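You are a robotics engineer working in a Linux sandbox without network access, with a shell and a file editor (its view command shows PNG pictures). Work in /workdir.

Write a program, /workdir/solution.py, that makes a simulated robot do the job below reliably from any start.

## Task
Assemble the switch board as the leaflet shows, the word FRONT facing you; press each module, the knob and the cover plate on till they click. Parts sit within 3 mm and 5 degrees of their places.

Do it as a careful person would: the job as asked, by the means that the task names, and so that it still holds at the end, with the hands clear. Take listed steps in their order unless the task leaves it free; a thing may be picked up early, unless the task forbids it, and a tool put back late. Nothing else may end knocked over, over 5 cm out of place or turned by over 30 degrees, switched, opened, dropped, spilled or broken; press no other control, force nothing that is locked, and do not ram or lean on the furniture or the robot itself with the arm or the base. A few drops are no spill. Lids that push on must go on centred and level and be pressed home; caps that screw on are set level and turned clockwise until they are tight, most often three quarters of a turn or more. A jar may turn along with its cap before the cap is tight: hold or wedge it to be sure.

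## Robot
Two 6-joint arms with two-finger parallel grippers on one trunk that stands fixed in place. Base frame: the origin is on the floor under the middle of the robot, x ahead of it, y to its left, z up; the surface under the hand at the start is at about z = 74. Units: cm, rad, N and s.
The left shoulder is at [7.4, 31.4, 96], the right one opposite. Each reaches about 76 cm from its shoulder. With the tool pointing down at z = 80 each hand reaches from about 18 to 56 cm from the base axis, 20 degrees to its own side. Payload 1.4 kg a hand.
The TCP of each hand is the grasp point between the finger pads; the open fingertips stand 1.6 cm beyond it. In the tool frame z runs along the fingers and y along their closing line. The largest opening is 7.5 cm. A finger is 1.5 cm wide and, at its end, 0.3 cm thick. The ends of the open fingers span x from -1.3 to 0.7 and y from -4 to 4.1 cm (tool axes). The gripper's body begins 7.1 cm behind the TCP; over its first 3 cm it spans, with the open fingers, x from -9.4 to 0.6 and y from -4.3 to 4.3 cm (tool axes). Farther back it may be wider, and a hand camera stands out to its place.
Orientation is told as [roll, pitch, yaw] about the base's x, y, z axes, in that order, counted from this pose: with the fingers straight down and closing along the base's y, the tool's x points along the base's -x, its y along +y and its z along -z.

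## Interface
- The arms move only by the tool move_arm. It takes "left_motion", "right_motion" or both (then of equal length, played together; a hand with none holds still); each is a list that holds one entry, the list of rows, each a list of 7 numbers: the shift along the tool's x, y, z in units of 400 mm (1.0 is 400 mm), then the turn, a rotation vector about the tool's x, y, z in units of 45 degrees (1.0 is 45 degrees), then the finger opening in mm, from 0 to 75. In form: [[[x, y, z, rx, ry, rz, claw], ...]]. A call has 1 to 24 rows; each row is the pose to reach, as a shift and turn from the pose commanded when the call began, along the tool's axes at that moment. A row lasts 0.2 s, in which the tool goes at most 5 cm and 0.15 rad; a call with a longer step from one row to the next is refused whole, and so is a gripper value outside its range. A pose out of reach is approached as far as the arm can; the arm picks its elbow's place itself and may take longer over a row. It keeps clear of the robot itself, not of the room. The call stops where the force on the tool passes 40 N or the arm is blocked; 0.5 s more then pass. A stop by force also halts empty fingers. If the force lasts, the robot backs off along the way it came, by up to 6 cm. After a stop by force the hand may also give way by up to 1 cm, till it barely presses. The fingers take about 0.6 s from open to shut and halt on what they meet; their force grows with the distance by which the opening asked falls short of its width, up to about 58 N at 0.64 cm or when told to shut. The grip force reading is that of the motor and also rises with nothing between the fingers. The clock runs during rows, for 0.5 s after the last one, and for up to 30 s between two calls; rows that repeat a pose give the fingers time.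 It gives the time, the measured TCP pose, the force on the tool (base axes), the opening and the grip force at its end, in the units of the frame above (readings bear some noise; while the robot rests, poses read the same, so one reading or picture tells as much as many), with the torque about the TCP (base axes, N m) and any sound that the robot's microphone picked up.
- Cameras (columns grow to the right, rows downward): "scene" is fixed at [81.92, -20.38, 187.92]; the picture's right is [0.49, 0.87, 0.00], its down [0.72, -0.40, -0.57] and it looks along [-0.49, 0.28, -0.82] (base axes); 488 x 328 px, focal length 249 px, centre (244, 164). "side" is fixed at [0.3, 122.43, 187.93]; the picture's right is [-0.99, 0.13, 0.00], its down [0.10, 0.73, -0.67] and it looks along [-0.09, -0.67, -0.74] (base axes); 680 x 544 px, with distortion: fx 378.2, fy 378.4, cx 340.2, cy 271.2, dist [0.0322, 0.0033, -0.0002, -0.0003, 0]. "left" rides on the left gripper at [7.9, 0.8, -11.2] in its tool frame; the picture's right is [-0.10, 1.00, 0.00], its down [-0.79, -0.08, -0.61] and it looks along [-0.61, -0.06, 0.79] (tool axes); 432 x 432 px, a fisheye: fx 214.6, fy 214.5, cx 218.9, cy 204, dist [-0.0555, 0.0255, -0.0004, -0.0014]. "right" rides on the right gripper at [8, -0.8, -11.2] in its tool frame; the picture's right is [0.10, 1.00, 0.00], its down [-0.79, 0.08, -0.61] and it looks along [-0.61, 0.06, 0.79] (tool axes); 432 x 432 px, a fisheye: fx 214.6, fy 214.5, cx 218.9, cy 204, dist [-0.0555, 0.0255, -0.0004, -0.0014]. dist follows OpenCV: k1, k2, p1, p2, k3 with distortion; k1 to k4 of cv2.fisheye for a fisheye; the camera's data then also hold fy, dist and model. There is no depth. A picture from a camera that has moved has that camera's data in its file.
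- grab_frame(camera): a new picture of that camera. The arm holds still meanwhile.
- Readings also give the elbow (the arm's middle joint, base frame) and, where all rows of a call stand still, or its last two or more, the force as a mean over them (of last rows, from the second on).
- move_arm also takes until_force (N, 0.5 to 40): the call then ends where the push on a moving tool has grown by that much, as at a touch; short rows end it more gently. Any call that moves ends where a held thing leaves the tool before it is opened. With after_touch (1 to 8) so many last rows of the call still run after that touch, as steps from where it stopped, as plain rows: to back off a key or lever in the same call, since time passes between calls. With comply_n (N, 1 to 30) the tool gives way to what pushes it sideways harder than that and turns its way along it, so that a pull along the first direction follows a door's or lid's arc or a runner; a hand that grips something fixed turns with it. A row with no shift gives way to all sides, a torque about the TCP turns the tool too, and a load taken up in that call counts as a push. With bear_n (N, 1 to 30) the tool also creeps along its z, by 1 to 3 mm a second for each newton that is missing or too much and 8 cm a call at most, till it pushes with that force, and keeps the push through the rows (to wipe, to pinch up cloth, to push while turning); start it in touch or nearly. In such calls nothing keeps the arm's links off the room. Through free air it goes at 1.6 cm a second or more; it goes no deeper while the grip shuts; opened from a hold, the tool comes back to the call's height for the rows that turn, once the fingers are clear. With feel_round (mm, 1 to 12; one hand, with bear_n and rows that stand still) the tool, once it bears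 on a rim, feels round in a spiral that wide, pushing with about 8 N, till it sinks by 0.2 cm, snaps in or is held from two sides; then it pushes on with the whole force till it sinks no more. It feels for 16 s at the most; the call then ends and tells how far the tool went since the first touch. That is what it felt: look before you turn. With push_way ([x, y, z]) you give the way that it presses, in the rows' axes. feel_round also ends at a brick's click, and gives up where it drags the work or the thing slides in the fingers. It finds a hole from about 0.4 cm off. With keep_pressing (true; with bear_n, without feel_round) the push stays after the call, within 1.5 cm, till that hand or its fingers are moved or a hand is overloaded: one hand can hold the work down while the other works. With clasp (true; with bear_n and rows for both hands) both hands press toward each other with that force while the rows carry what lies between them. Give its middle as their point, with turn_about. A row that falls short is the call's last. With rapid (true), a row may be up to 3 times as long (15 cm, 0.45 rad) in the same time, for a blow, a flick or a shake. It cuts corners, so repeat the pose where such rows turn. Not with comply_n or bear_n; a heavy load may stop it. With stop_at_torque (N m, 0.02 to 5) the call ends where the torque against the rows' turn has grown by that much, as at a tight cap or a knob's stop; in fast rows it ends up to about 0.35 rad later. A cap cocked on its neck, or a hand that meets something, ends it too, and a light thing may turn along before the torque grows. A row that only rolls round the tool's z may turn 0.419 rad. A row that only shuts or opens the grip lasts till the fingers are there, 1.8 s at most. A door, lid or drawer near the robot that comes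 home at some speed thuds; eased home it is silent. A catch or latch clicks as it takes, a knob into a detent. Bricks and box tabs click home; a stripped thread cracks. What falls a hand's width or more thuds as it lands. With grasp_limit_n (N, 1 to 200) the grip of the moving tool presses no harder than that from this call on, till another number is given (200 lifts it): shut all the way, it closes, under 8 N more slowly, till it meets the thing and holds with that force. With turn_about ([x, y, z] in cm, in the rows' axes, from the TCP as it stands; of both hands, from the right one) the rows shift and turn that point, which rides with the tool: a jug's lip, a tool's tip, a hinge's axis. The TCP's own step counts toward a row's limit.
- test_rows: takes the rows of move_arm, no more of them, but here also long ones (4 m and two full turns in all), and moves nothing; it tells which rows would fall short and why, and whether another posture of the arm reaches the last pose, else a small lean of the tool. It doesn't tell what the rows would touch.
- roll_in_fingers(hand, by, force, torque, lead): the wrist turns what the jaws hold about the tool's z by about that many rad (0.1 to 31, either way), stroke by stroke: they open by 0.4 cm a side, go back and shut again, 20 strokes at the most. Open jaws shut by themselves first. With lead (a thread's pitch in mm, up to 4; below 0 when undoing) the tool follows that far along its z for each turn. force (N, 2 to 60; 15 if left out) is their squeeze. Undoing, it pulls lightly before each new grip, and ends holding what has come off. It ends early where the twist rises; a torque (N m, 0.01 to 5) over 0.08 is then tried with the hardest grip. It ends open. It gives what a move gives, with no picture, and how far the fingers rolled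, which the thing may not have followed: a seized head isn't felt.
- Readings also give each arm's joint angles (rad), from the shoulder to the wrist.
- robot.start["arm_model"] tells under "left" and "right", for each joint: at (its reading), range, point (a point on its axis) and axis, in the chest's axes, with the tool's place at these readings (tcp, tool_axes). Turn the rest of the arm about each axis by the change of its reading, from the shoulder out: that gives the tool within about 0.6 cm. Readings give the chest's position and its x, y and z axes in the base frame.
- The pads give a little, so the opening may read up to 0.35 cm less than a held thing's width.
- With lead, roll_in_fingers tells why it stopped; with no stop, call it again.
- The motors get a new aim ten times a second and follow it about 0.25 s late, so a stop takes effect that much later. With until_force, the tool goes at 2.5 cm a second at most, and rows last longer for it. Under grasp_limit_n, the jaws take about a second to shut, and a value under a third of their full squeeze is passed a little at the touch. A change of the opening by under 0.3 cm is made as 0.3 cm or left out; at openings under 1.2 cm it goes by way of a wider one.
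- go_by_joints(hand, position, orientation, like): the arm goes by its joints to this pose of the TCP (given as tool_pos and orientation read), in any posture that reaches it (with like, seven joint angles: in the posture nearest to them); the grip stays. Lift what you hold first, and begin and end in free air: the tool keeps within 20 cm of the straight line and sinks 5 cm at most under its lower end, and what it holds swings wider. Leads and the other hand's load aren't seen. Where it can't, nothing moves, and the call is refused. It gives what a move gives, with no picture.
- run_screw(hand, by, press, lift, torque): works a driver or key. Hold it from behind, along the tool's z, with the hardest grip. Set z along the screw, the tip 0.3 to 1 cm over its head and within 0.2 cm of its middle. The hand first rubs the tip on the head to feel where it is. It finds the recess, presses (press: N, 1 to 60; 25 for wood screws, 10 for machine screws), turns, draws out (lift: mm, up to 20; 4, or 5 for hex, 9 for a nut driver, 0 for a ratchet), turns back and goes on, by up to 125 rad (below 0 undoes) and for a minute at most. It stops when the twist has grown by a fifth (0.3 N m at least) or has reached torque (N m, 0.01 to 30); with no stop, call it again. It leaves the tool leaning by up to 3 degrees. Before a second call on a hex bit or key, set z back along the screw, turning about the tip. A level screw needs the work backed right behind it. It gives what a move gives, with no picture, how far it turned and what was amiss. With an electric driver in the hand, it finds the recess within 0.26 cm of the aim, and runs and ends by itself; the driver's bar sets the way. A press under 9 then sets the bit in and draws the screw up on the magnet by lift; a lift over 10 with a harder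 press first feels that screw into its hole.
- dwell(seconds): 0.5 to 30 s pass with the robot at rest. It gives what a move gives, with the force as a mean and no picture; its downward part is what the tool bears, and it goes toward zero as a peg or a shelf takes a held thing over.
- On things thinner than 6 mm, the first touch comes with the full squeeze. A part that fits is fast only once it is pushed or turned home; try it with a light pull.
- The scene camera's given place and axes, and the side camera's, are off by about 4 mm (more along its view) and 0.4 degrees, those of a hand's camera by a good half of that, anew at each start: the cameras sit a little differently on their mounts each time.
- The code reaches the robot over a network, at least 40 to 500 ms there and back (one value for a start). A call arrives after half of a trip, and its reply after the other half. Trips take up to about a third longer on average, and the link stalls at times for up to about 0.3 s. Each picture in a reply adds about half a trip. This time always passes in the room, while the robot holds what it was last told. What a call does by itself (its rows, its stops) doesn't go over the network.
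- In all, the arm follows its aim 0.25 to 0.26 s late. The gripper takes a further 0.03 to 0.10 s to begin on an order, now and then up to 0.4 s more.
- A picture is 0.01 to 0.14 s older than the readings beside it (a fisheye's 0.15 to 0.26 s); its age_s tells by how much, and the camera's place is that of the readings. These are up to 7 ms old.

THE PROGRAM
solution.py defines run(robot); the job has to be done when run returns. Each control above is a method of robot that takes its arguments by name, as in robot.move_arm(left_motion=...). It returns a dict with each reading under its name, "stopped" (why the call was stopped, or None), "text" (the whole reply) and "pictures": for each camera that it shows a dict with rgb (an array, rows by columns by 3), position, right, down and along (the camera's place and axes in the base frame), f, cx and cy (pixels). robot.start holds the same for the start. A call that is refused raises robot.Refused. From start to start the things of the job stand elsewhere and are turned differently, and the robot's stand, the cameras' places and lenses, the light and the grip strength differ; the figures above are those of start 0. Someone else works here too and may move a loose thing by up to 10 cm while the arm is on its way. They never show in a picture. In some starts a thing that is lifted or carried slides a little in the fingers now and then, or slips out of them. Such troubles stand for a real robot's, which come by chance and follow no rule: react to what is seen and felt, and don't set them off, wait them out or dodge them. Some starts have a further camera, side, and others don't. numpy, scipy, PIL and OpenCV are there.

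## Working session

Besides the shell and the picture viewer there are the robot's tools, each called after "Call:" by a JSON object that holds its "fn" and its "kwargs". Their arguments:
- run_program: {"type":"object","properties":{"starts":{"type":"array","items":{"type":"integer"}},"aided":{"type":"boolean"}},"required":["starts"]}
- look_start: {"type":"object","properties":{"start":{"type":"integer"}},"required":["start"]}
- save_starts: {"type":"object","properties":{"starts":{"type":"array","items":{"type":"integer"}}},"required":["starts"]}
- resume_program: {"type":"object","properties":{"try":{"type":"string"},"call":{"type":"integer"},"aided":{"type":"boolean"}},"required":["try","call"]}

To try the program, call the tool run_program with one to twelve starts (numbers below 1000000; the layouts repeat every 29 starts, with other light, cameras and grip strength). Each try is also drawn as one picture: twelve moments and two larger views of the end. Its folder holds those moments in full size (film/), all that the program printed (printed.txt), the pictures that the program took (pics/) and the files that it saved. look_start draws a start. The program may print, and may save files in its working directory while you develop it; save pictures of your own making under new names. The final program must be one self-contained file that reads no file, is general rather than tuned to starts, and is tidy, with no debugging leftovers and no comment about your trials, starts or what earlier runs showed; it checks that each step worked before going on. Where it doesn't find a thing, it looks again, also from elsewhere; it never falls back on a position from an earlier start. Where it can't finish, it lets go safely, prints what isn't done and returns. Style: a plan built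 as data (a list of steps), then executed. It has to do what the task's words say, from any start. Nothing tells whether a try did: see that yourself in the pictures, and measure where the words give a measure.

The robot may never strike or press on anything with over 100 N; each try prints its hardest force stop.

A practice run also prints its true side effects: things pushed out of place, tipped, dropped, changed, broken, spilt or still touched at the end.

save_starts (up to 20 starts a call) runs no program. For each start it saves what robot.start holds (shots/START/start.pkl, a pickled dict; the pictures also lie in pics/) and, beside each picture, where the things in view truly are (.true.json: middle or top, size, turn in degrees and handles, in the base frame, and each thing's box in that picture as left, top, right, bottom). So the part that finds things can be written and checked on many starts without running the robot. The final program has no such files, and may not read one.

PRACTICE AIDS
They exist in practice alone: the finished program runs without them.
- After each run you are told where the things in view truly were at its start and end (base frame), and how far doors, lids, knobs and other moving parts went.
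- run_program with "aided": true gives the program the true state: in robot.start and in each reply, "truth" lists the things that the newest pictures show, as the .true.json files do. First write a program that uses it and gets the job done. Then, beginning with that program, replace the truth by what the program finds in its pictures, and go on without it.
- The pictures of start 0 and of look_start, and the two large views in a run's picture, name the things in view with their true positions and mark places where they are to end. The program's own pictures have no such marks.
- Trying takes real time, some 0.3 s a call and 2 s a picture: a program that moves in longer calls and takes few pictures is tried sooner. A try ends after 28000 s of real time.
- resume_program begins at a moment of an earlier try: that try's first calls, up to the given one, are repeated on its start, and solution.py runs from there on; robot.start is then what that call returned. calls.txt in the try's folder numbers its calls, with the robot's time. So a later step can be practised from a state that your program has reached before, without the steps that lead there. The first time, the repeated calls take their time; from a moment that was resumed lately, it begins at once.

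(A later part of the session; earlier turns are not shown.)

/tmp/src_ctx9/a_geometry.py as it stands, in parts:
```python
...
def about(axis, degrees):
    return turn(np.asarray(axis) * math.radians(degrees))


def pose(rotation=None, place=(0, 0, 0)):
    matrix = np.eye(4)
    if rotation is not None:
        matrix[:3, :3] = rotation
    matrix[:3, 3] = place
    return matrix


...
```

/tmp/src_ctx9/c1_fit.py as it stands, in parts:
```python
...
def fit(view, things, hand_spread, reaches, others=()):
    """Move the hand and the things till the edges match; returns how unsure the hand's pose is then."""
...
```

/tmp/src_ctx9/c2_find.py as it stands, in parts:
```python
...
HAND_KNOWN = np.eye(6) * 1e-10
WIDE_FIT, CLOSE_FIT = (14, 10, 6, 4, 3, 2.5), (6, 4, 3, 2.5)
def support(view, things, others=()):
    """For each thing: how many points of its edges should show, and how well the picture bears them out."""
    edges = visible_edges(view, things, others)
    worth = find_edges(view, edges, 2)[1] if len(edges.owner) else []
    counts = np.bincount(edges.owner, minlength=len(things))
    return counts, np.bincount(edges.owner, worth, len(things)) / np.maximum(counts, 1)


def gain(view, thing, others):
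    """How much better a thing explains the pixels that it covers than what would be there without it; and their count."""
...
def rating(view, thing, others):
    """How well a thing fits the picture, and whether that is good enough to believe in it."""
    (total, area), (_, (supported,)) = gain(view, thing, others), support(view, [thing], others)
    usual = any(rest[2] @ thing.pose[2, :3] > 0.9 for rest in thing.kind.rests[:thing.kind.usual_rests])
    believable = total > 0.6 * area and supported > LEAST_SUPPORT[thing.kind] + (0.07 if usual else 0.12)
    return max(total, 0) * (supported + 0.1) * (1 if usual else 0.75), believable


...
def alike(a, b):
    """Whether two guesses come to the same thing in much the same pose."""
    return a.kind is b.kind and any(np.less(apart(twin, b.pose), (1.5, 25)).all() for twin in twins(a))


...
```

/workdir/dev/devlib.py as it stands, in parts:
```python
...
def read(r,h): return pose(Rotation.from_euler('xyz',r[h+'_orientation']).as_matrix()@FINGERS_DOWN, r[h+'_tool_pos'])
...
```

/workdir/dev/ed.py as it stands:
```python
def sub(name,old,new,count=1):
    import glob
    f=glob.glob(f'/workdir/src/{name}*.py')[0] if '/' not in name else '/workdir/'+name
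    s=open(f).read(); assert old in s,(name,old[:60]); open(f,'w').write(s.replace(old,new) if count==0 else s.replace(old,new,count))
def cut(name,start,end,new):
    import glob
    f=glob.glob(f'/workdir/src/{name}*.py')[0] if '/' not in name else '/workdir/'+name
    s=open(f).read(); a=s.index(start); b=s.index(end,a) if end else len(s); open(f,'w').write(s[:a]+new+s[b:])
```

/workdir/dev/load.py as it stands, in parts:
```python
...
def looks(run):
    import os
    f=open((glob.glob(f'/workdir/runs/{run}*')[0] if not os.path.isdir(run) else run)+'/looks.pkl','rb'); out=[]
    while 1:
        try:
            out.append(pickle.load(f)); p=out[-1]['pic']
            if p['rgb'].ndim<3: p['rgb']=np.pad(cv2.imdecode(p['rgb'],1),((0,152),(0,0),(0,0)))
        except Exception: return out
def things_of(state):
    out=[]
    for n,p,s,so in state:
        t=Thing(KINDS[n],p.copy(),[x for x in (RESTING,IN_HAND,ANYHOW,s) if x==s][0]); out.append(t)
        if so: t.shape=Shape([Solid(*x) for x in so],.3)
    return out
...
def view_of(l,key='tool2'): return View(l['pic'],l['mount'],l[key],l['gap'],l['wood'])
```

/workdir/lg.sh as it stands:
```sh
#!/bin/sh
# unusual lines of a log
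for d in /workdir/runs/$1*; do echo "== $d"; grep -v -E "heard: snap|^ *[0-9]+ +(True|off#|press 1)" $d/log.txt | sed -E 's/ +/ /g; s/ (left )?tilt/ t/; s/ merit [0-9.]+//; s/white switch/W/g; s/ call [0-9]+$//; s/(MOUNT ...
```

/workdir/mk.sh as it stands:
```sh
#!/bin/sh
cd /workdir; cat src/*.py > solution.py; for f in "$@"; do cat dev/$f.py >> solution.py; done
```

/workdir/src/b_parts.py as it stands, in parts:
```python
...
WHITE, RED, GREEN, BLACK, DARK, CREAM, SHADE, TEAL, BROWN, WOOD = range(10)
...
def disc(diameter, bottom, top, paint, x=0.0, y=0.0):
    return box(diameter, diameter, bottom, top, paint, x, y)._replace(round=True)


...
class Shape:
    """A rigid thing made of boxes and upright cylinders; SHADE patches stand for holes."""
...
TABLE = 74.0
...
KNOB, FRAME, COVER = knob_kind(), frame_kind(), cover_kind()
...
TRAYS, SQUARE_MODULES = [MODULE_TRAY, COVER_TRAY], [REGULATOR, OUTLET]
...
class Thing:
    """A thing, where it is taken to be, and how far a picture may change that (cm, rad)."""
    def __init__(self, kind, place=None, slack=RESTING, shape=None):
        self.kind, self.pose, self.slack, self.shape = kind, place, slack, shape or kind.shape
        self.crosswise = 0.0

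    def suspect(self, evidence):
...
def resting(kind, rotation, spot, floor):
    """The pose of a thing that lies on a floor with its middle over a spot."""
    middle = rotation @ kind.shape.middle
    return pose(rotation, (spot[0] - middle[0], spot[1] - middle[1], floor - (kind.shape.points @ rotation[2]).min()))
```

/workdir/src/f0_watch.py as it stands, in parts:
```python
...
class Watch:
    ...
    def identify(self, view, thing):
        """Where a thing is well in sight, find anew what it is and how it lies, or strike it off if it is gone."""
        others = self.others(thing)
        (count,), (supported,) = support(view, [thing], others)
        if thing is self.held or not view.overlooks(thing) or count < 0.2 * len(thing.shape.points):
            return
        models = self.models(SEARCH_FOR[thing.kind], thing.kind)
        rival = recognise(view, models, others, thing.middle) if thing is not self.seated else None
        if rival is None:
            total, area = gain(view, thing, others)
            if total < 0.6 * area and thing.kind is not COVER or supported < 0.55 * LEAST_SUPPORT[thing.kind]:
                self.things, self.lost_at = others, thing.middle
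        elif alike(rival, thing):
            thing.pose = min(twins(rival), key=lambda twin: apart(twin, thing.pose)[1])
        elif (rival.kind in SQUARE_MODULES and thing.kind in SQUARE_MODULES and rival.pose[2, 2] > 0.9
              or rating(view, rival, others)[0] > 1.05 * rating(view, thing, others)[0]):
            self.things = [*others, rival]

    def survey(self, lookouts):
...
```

View /workdir/v/a.png

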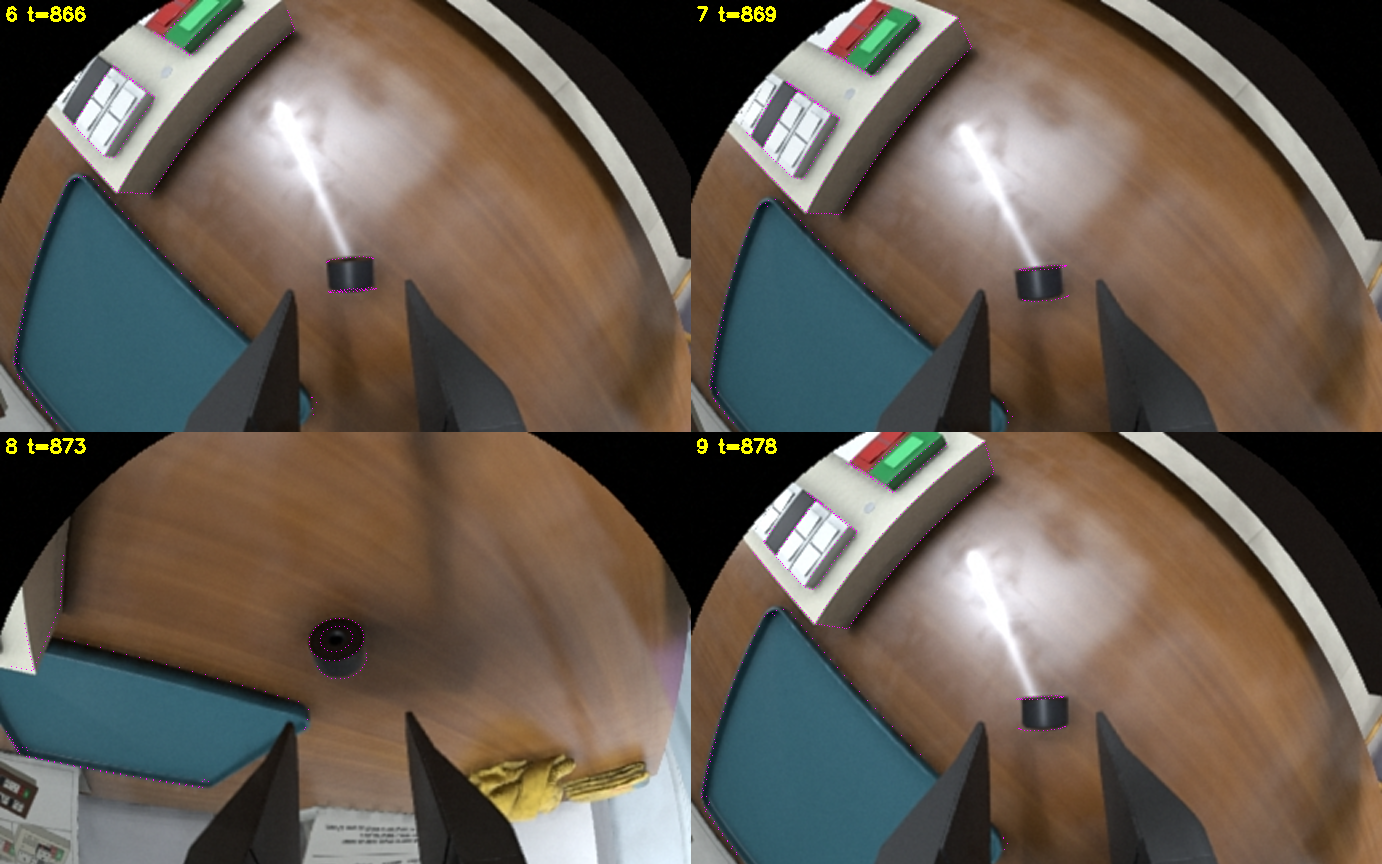

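```bash
cd /workdir; cat > /tmp/t2.py <<'E'
exec(open('/workdir/dev/load.py').read())
np.set_printoptions(suppress=True,precision=2,linewidth=200)
L=looks('053')
for bore in (None,0.6,0.8,1.0):
  shape=Shape(KNOB.shape.solids[:2]+([disc(bore,-.01,0,DARK)] if bore else []))
  out=[]
  for i in (7,8,9,10,12,15,17):
    T=things_of(L[i]['after']); t=[t for t in T if t.kind is KNOB][0]; O=[o for o in T if o is not t]; v=view_of(L[i])
    r=[]
    for yaw in (46,226):
        g=Thing(KNOB,resting(KNOB,about(Z,yaw)@about(Y,90),t.middle,TABLE),shape=shape)
        fit(v,[g],HAND_KNOWN,CLOSE_FIT,O); a,b=gain(v,g,O); r.append('%.0f(%.2f %.2f)'%(rating(v,g,O)[0],a/b,support(v,[g],O)[1][0]))
    out.append('/'.join(r))
  print(bore,*out)
E
python3 /tmp/t2.py; cat src/c0_view.py | sed -n 1,170p
```

```text
None 471(1.98 0.42)/551(2.13 0.47) 1099(2.16 0.53)/560(1.43 0.38) 499(1.97 0.46)/607(2.10 0.54) 1164(2.30 0.52)/612(1.56 0.38) 1087(2.15 0.52)/555(1.42 0.38) 1162(2.33 0.51)/618(1.60 0.37) 1073(2.24 0.48)/563(1.51 0.35)
0.6 500(2.02 0.44)/551(2.13 0.47) 1089(2.13 0.53)/560(1.43 0.38) 522(2.02 0.48)/607(2.10 0.54) 1129(2.25 0.51)/612(1.56 0.38) 1049(2.11 0.51)/555(1.42 0.38) 1161(2.31 0.51)/618(1.60 0.37) 1050(2.20 0.48)/563(1.51 0.35)
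0.8 541(2.08 0.47)/551(2.13 0.47) 1068(2.10 0.53)/560(1.43 0.38) 530(2.02 0.48)/607(2.10 0.54) 1147(2.21 0.54)/612(1.56 0.38) 1034(2.07 0.51)/555(1.42 0.38) 1149(2.27 0.52)/618(1.60 0.37) 1045(2.17 0.49)/563(1.51 0.35)
1.0 534(2.08 0.46)/551(2.13 0.47) 1038(2.06 0.52)/560(1.43 0.38) 533(2.01 0.49)/607(2.10 0.54) 1096(2.16 0.52)/612(1.56 0.38) 1001(2.05 0.50)/555(1.42 0.38) 1108(2.21 0.51)/618(1.60 0.37) 1002(2.12 0.48)/563(1.51 0.35)

# ---------------------------------------------------------------- pictures

FINGER = [(-0.7, 1.6, 0.3), (-2.1, 0.1, 0.8), (-3.5, -1.4, 1.35), (-5.3, -3.4, 2.6), (-9.6, -5.0, 3.0), (-9.6, -8, 3.0)]
FINGER_FRONT, FINGERTIP, PADS = 0.65, 1.6, (0, 0, 1.1)
GRIPPER_ROW, SIGHT = 268, 47.0

# For each paint: the share, mean and spread of its tones in light, shade and gloss, measured from the table's tone.
PAINT_TONES = {
    WHITE: [(0.76, (-0.31, 0.30, 0.65), (0.03, 0.035, 0.28)), (0.18, (-0.32, 0.29, 0.05), (0.035, 0.03, 0.26)),
            (0.06, (-0.2, 0.19, -0.1), (0.07, 0.06, 0.4))],
    RED: [(0.74, (0.78, 0.23, -0.46), (0.12, 0.05, 0.38)), (0.26, (0.48, 0.30, -0.31), (0.18, 0.05, 0.5))],
    GREEN: [(0.9, (-1.15, -0.20, -0.15), (0.15, 0.07, 0.4)), (0.1, (-0.66, 0.10, 0.5), (0.16, 0.12, 0.35))],
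    BLACK: [(0.5, (-0.32, 0.35, -0.52), (0.03, 0.033, 0.38)), (0.22, (-0.54, 0.39, -1.45), (0.15, 0.05, 0.33)),
            (0.2, (-0.13, 0.18, -1.2), (0.09, 0.07, 0.38)), (0.08, (-0.315, 0.335, 0.35), (0.02, 0.025, 0.35))],
    DARK: [(0.58, (-0.33, 0.36, -0.16), (0.03, 0.033, 0.32)), (0.24, (-0.41, 0.37, -1.15), (0.08, 0.05, 0.35)),
           (0.18, (-0.17, 0.23, -0.95), (0.07, 0.06, 0.3))],
    CREAM: [(0.92, (-0.28, 0.23, 0.76), (0.025, 0.033, 0.18)), (0.08, (-0.27, 0.19, 0.35), (0.03, 0.03, 0.2))],
    SHADE: [(0.75, (-0.24, 0.16, -0.22), (0.04, 0.04, 0.28)), (0.1, (-0.23, 0.13, -0.6), (0.05, 0.04, 0.32)),
            (0.15, (-0.11, 0.07, -0.22), (0.03, 0.03, 0.25))],
    TEAL: [(0.62, (-0.71, 0.40, -0.32), (0.06, 0.03, 0.25)), (0.26, (-0.54, 0.38, 0.01), (0.06, 0.03, 0.24)),
           (0.12, (-0.65, 0.37, -0.9), (0.12, 0.05, 0.28))],
    BROWN: [(0.8, (0.0, 0.01, -0.33), (0.04, 0.055, 0.22)), (0.2, (-0.12, 0.18, 0.1), (0.07, 0.07, 0.3))],
    WOOD: [(0.7, (0.02, -0.03, -0.12), (0.04, 0.07, 0.25)), (0.14, (-0.09, 0.16, 0.25), (0.04, 0.04, 0.18)),
           (0.1, (-0.20, 0.27, 0.63), (0.04, 0.04, 0.2)), (0.06, (0.03, -0.03, -0.7), (0.045, 0.06, 0.28))],
}


def finger_sections(gap, side):
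    """The corners of a finger's cross-sections, from its tip to its root."""
    return np.array([[(x, side * (gap / 2 + y), z) for x in (back, FINGER_FRONT) for y in (0, thickness)]
                     for back, z, thickness in FINGER])


def sample(image, pixels):
    pixels = pixels.astype(np.float32)
    return cv2.remap(image, pixels[..., 0], pixels[..., 1], cv2.INTER_LINEAR)


def tones(rgb):
    """Redness, blueness and brightness, all logarithmic."""
    levels = np.log(rgb + np.float32(6))
    return np.dstack([levels[..., 0] - levels[..., 1], levels[..., 2] - levels[..., 1], levels.mean(2)])


def wood_tone(picture):
    """The tone of the table in a picture: the measure for that camera's colours."""
    every = tones(picture["rgb"][:GRIPPER_ROW]).reshape(-1, 3)
    return np.median(every[(every[:, 0] > 0.15) & (every[:, 1] < -0.1)], axis=0)


def paint_odds(tone):
    """For each pixel, how likely each paint is, as a share of the likeliest one."""
    odds = np.full((*tone.shape[:2], len(PAINT_TONES)), 0.02, np.float32)
    for paint, clusters in PAINT_TONES.items():
        for share, mean, spread in clusters:
            squares = np.square((tone - np.float32(mean)) / np.float32(spread)) @ np.ones(3, np.float32)
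            odds[..., paint] += share / math.prod(spread) * np.exp(-0.5 * np.minimum(squares, 80))
    return odds / odds.max(2, keepdims=True)


def camera_reading(picture):
    return pose(square(np.array([picture["right"], picture["down"], picture["along"]]).T), picture["position"])


class View:
    """A picture of a hand's camera, and the true pose of that hand as far as it is known."""

    def __init__(self, picture, mount, tool, gap, wood):
        self.rgb = picture["rgb"]
        self.focus = np.array([picture["f"], picture["fy"]])
        self.centre = np.array([picture["cx"], picture["cy"]])
        self.lens = [*picture["dist"][::-1], 1]
        self.mount, self.tool = mount, tool
        self.image = cv2.GaussianBlur(self.rgb.astype(np.float32), (0, 0), 0.6)
        self.free = self.free_pixels(gap)
        self.odds = paint_odds(tones(self.image) - wood)
        self.scores = np.log(self.odds + 0.03) * self.free[..., None]

    @property
    def camera(self):
        return self.tool @ self.mount

    def project(self, points):
        """The pixels of points in the camera's frame."""
        off_axis = np.hypot(points[..., 0], points[..., 1]) + 1e-9
        angle = np.arctan2(off_axis, points[..., 2])
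        scale = angle * np.polyval(self.lens, angle ** 2) / off_axis
        return points[..., :2] * scale[..., None] * self.focus + self.centre

    def rays(self, pixels):
        offset = (pixels - self.centre) / self.focus
        angle = bent = np.linalg.norm(offset, axis=-1) + 1e-9
        for _ in range(3):
            angle = bent / np.polyval(self.lens, angle ** 2)
        return np.concatenate([offset * (np.sin(angle) / bent)[..., None], np.cos(angle)[..., None]], -1)

    def pixels(self, points):
        return self.project(apply(inverse(self.camera), points))

    def on_level(self, pixels, height):
        """Where the rays of pixels meet a level plane."""
        rays = self.rays(pixels) @ self.camera[:3, :3].T
        return self.camera[:3, 3] + rays * (height - self.camera[2, 3]) / np.minimum(rays[..., 2:], -1e-3)

    def free_pixels(self, gap):
        """The part of the picture that lies within the lens and beside the fingers."""
        free = np.zeros(self.rgb.shape[:2], np.uint8)
        cv2.circle(free, np.rint(self.centre).astype(int), 226, 1, -1)
        free[:3] = free[GRIPPER_ROW:] = free[:, 0] = free[:, -1] = 0
        for side in (-1, 1):
            corners = np.rint(self.project(apply(inverse(self.mount), finger_sections(gap, side)))).astype(np.int32)
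            for pair in zip(corners, corners[1:]):
                cv2.fillConvexPoly(free, cv2.convexHull(np.vstack(pair)), 0)
        return cv2.erode(free, np.ones((7, 7), np.uint8)).astype(np.float32)

    def fingers_aside(self, gap):
        """How far along their closing line the open fingers stand from where the camera's mount has them."""
        shifts, found = np.linspace(-0.8, 0.8, 65), []
        for side in (-1, 1):
            edge = np.linspace(*finger_sections(gap, side)[[0, 2], 0], 24)
            pixels = self.project(apply(inverse(self.mount), edge + shifts[:, None, None] * Y))
            contrast = np.linalg.norm(sample(self.image, pixels + (1, 0)) - sample(self.image, pixels - (1, 0)), axis=2)
            found.append(shifts[np.sqrt(contrast).sum(1).argmax()])
        return np.mean(found)

    def indices(self, pixels):
        column, row = np.moveaxis(np.clip(np.rint(pixels).astype(int), 0, len(self.free) - 1), -1, 0)
        return row, column

    def shows(self, pixels):
        return self.free[self.indices(pixels)] > 0

    def share_in_sight(self, thing):
        points = apply(inverse(self.camera) @ thing.pose, thing.shape.points)
        return np.mean(self.shows(self.project(points)) & (np.linalg.norm(points, axis=1) < SIGHT))

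    def overlooks(self, thing):
        """Whether the picture shows a thing well enough, and enough from above, to tell what it is."""
        return self.share_in_sight(thing) > 0.6 and unit(self.camera[:3, 3] - thing.middle)[2] > 0.5

    def gains(self, pixels, things):
        """How much better each paint would explain pixels than the things do, and how far off these are."""
        distance, _, paint, _ = self.cast(things, self.rays(pixels))
        row, column = self.indices(pixels)
        return self.scores[row, column] - self.scores[row, column, paint][:, None], distance

    def cast(self, things, rays):
        """For each ray: the distance, the thing, the paint and the face that it meets."""
        distance = np.full(len(rays), np.inf)
        who, paint, face = (np.full(len(rays), value) for value in (-1, WOOD, -1))
        for number, thing in enumerate(things):
            camera = inverse(thing.pose) @ self.camera
            local, middle = rays @ camera[:3, :3].T, thing.shape.middle - camera[:3, 3]
            near = np.flatnonzero(middle @ middle - (local @ middle) ** 2 < thing.shape.radius ** 2)
            if len(near):
                length, solid, axis = thing.shape.cast(camera[:3, 3], local[near])
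                first = length < distance[near]
                near, solid = near[first], solid[first]
                distance[near], who[near] = length[first], number
                paint[near], face[near] = thing.shape.paint[solid], axis[first]
        paint[(paint == CREAM) & (face != 2)] = SHADE
        return distance, who, paint, face
```

```bash
cd /workdir; python3 - <<'E'
exec(open('/workdir/dev/ed.py').read())
sub('b_','''        self.crosswise = 0.0
''','''        self.crosswise, self.ousted, self.lead = 0.0, None, None
''')
sub('f0','''        elif (rival.kind in SQUARE_MODULES and thing.kind in SQUARE_MODULES and rival.pose[2, 2] > 0.9
              or rating(view, rival, others)[0] > 1.05 * rating(view, thing, others)[0]):
            self.things = [*others, rival]
''','''        else:
            rival.ousted, rival.lead = thing, rating(view, rival, others)[0] / (1 + rating(view, thing, others)[0])
            needed = np.clip(thing.lead, 1.05, 2.5) if thing.ousted and alike(rival, thing.ousted) else 1.05
            by_marks = rival.kind in SQUARE_MODULES and thing.kind in SQUARE_MODULES and rival.pose[2, 2] > 0.9
            if by_marks or rival.lead > needed:
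                self.things = [*others, rival]
''')
sub('f0','''        """Where a thing is well in sight, find anew what it is and how it lies, or strike it off if it is gone."""''','''        """Where a thing is well in sight, find anew what it is and how it lies, or strike it off if it is gone.

        A guess that was ousted comes back only with a greater lead than it lost by."""''')
E
./mk.sh spy resume x3 x9; cat dev/stat.py
```

```text
import sys,glob,re
for d in sorted(glob.glob(f'/workdir/runs/{sys.argv[1]}*')):
    L=open(d+'/log.txt').read().split('\n'); out=[]; t0=None
    for i,l in enumerate(L):
        t=l[:4].strip()
        if 'pick?' in l and t0 is None: t0=int(t)
        if 'TROUBLE' in l and 'stopped short' not in l: out.append(t+':'+l.split('TROUBLE ')[1][:48])
        if 'stopped in row' in l: out.append(t+':'+re.search(r'hand\): (.{18})',l).group(1))
        if 'off#' in l and l.endswith('False'): out.append(t+':reseat')
        if re.match(r'\s*\d+\s+False',l): out.append(t+':miss'+l.split('False')[1].strip())
        if 'look#' in l and t0 and re.search(r'[-+][a-z]',l): out.append(t+':'+re.sub(r'hand \S+ \S+ ','',l[4:].strip()).replace('look','').replace('white switch','W').replace('. ',' ').replace('.]',']')[:70])
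        if 'heard' in l and 'snap' not in l: out.append(t+':'+re.search("heard: [^']*",l).group(0))
    print(d.split('/')[-1],L[-2].split()[0],'picks',sum('pick?' in l for l in L),'|',' | '.join(out))
```

Call:
{"fn": "resume_program", "kwargs": {"try": "049_start308", "call": 487, "aided": true}}

```text
start 308: the program ran to its end; ended at 967 s after 74 calls; force stops 0; side effects: none; picture: runs/054_start308/film.png
truly, at the start (base frame, cm): switch board frame middle [56.6, -4.7, 76.0], turned 7.0 degrees; white switch module middle [52.8, 24.8, 76.1], turned -90.0 degrees; white switch module middle [44.3, 30.0, 75.5], turned 146.0 degrees; black blank module middle [44.6, 18.8, 76.0], turned -90.0 degrees; white switch module middle [52.8, 12.8, 76.1], turned -90.0 degrees; fan regulator module middle [61.0, 29.8, 76.5], turned -90.0 degrees; green pilot light module middle [45.5, 13.6, 75.4], turned 104.0 degrees; red switch module middle [52.8, 18.8, 76.1], turned -90.0 degrees; three-pin outlet module middle [59.6, 22.7, 76.0], turned -100.0 degrees; white switch module middle [44.6, 24.8, 76.1], turned -90.0 degrees; black blank module middle [55.6, 31.0, 75.4], turned 22.0 degrees; round fan knob middle [62.2, 12.1, 75.2], turned -60.0 degrees; brown cover plate middle [52.1, -31.3, 76.6], turned -87.0 degrees; yellow t-shirt middle [40.4, 71.7, 76.8], its own corners (two of the hem, then the upper outer ends) [[38.1, 66.6, 74.1], [32.6, 76.8, 74.2], [32.2, 76.1, 74.2], [45.1, 69.3, 74.1]], the middle of its top edge [46.2, 76.5, 74.5], 19% lying open; cover tray middle [52.1, -31.3, 75.1], turned -87.0 degrees; module tray middle [52.8, 21.8, 74.7], turned -90.0 degrees
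truly, at the end (base frame, cm): switch board frame middle [30.9, 7.0, 76.0], turned -90.0 degrees; white switch module middle [34.7, 5.9, 77.6], turned -90.0 degrees; white switch module middle [27.0, 3.6, 77.5], turned 90.0 degrees; black blank module middle [34.7, 8.1, 77.5], turned -90.0 degrees; white switch module middle [34.8, 10.4, 77.6], turned -91.0 degrees; fan regulator module middle [34.7, 2.5, 78.0], turned 90.0 degrees; green pilot light module middle [27.0, 12.6, 77.5], turned 90.0 degrees; red switch module middle [27.0, 10.4, 77.6], turned -90.0 degrees; three-pin outlet module middle [27.0, 7.0, 77.5], turned -90.0 degrees; white switch module middle [34.7, 12.6, 77.5], turned -90.0 degrees; black blank module middle [27.0, 1.4, 77.5], turned 90.0 degrees; round fan knob middle [34.7, 2.5, 80.0], turned 92.0 degrees; brown cover plate middle [52.1, -31.3, 76.6], turned -87.0 degrees; cover tray middle [52.1, -31.3, 75.1], turned -87.0 degrees; yellow t-shirt middle [40.4, 71.7, 76.8], its own corners (two of the hem, then the upper outer ends) [[38.1, 66.6, 74.1], [32.6, 76.8, 74.2], [32.2, 76.1, 74.2], [45.1, 69.3, 74.1]], the middle of its top edge [46.2, 76.5, 74.5], 19% lying open; module tray middle [53.1, 21.3, 74.7], turned -90.0 degrees
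```

```bash
cd /workdir; ./lg.sh 054 'pick|TROU|MOUNT|RESULT|False' 170 | tail -42; ./mk.sh spy
```

```text
== /workdir/runs/054_start308
 0 pick? knob [63.1 11.6 75.2] up [ 0. -0. 1.] t -40 w 2.7 open 4.9 [32.42 29.42] #0
 863 pick? knob [32.9 30.5 75.5] up [-1. 0. 0.3] t 20 w 2.7 open 4.9 [32.31 30.25] #6
 866 False [2.58, 4.89] 
 866 pick? knob [32.7 30.3 75.3] up [-1. 0. 0.] t 25 w 2.7 open 4.9 [32.4 30.25] #7
 868 False [2.58, 4.89] 
 868 pick? knob [32.5 30.5 75.3] up [-1. -0. -0.] t -35 w 2.7 open 4.9 [32.51 29.71] #8
 873 False [2.58, 4.89] 
 873 pick? knob [32.8 30.6 75.3] up [-1. 0. -0.] t 25 w 2.7 open 4.9 [32.71 30.25] #9
 903 pick? knob [32.8 30.5 74.9] up [-0. 0. 1.] t -0 w 2.7 open 4.9 last #15
 960 MOUNT knob  [ 31.24 6.51 -90.06] #23
 960 RESULT None
```

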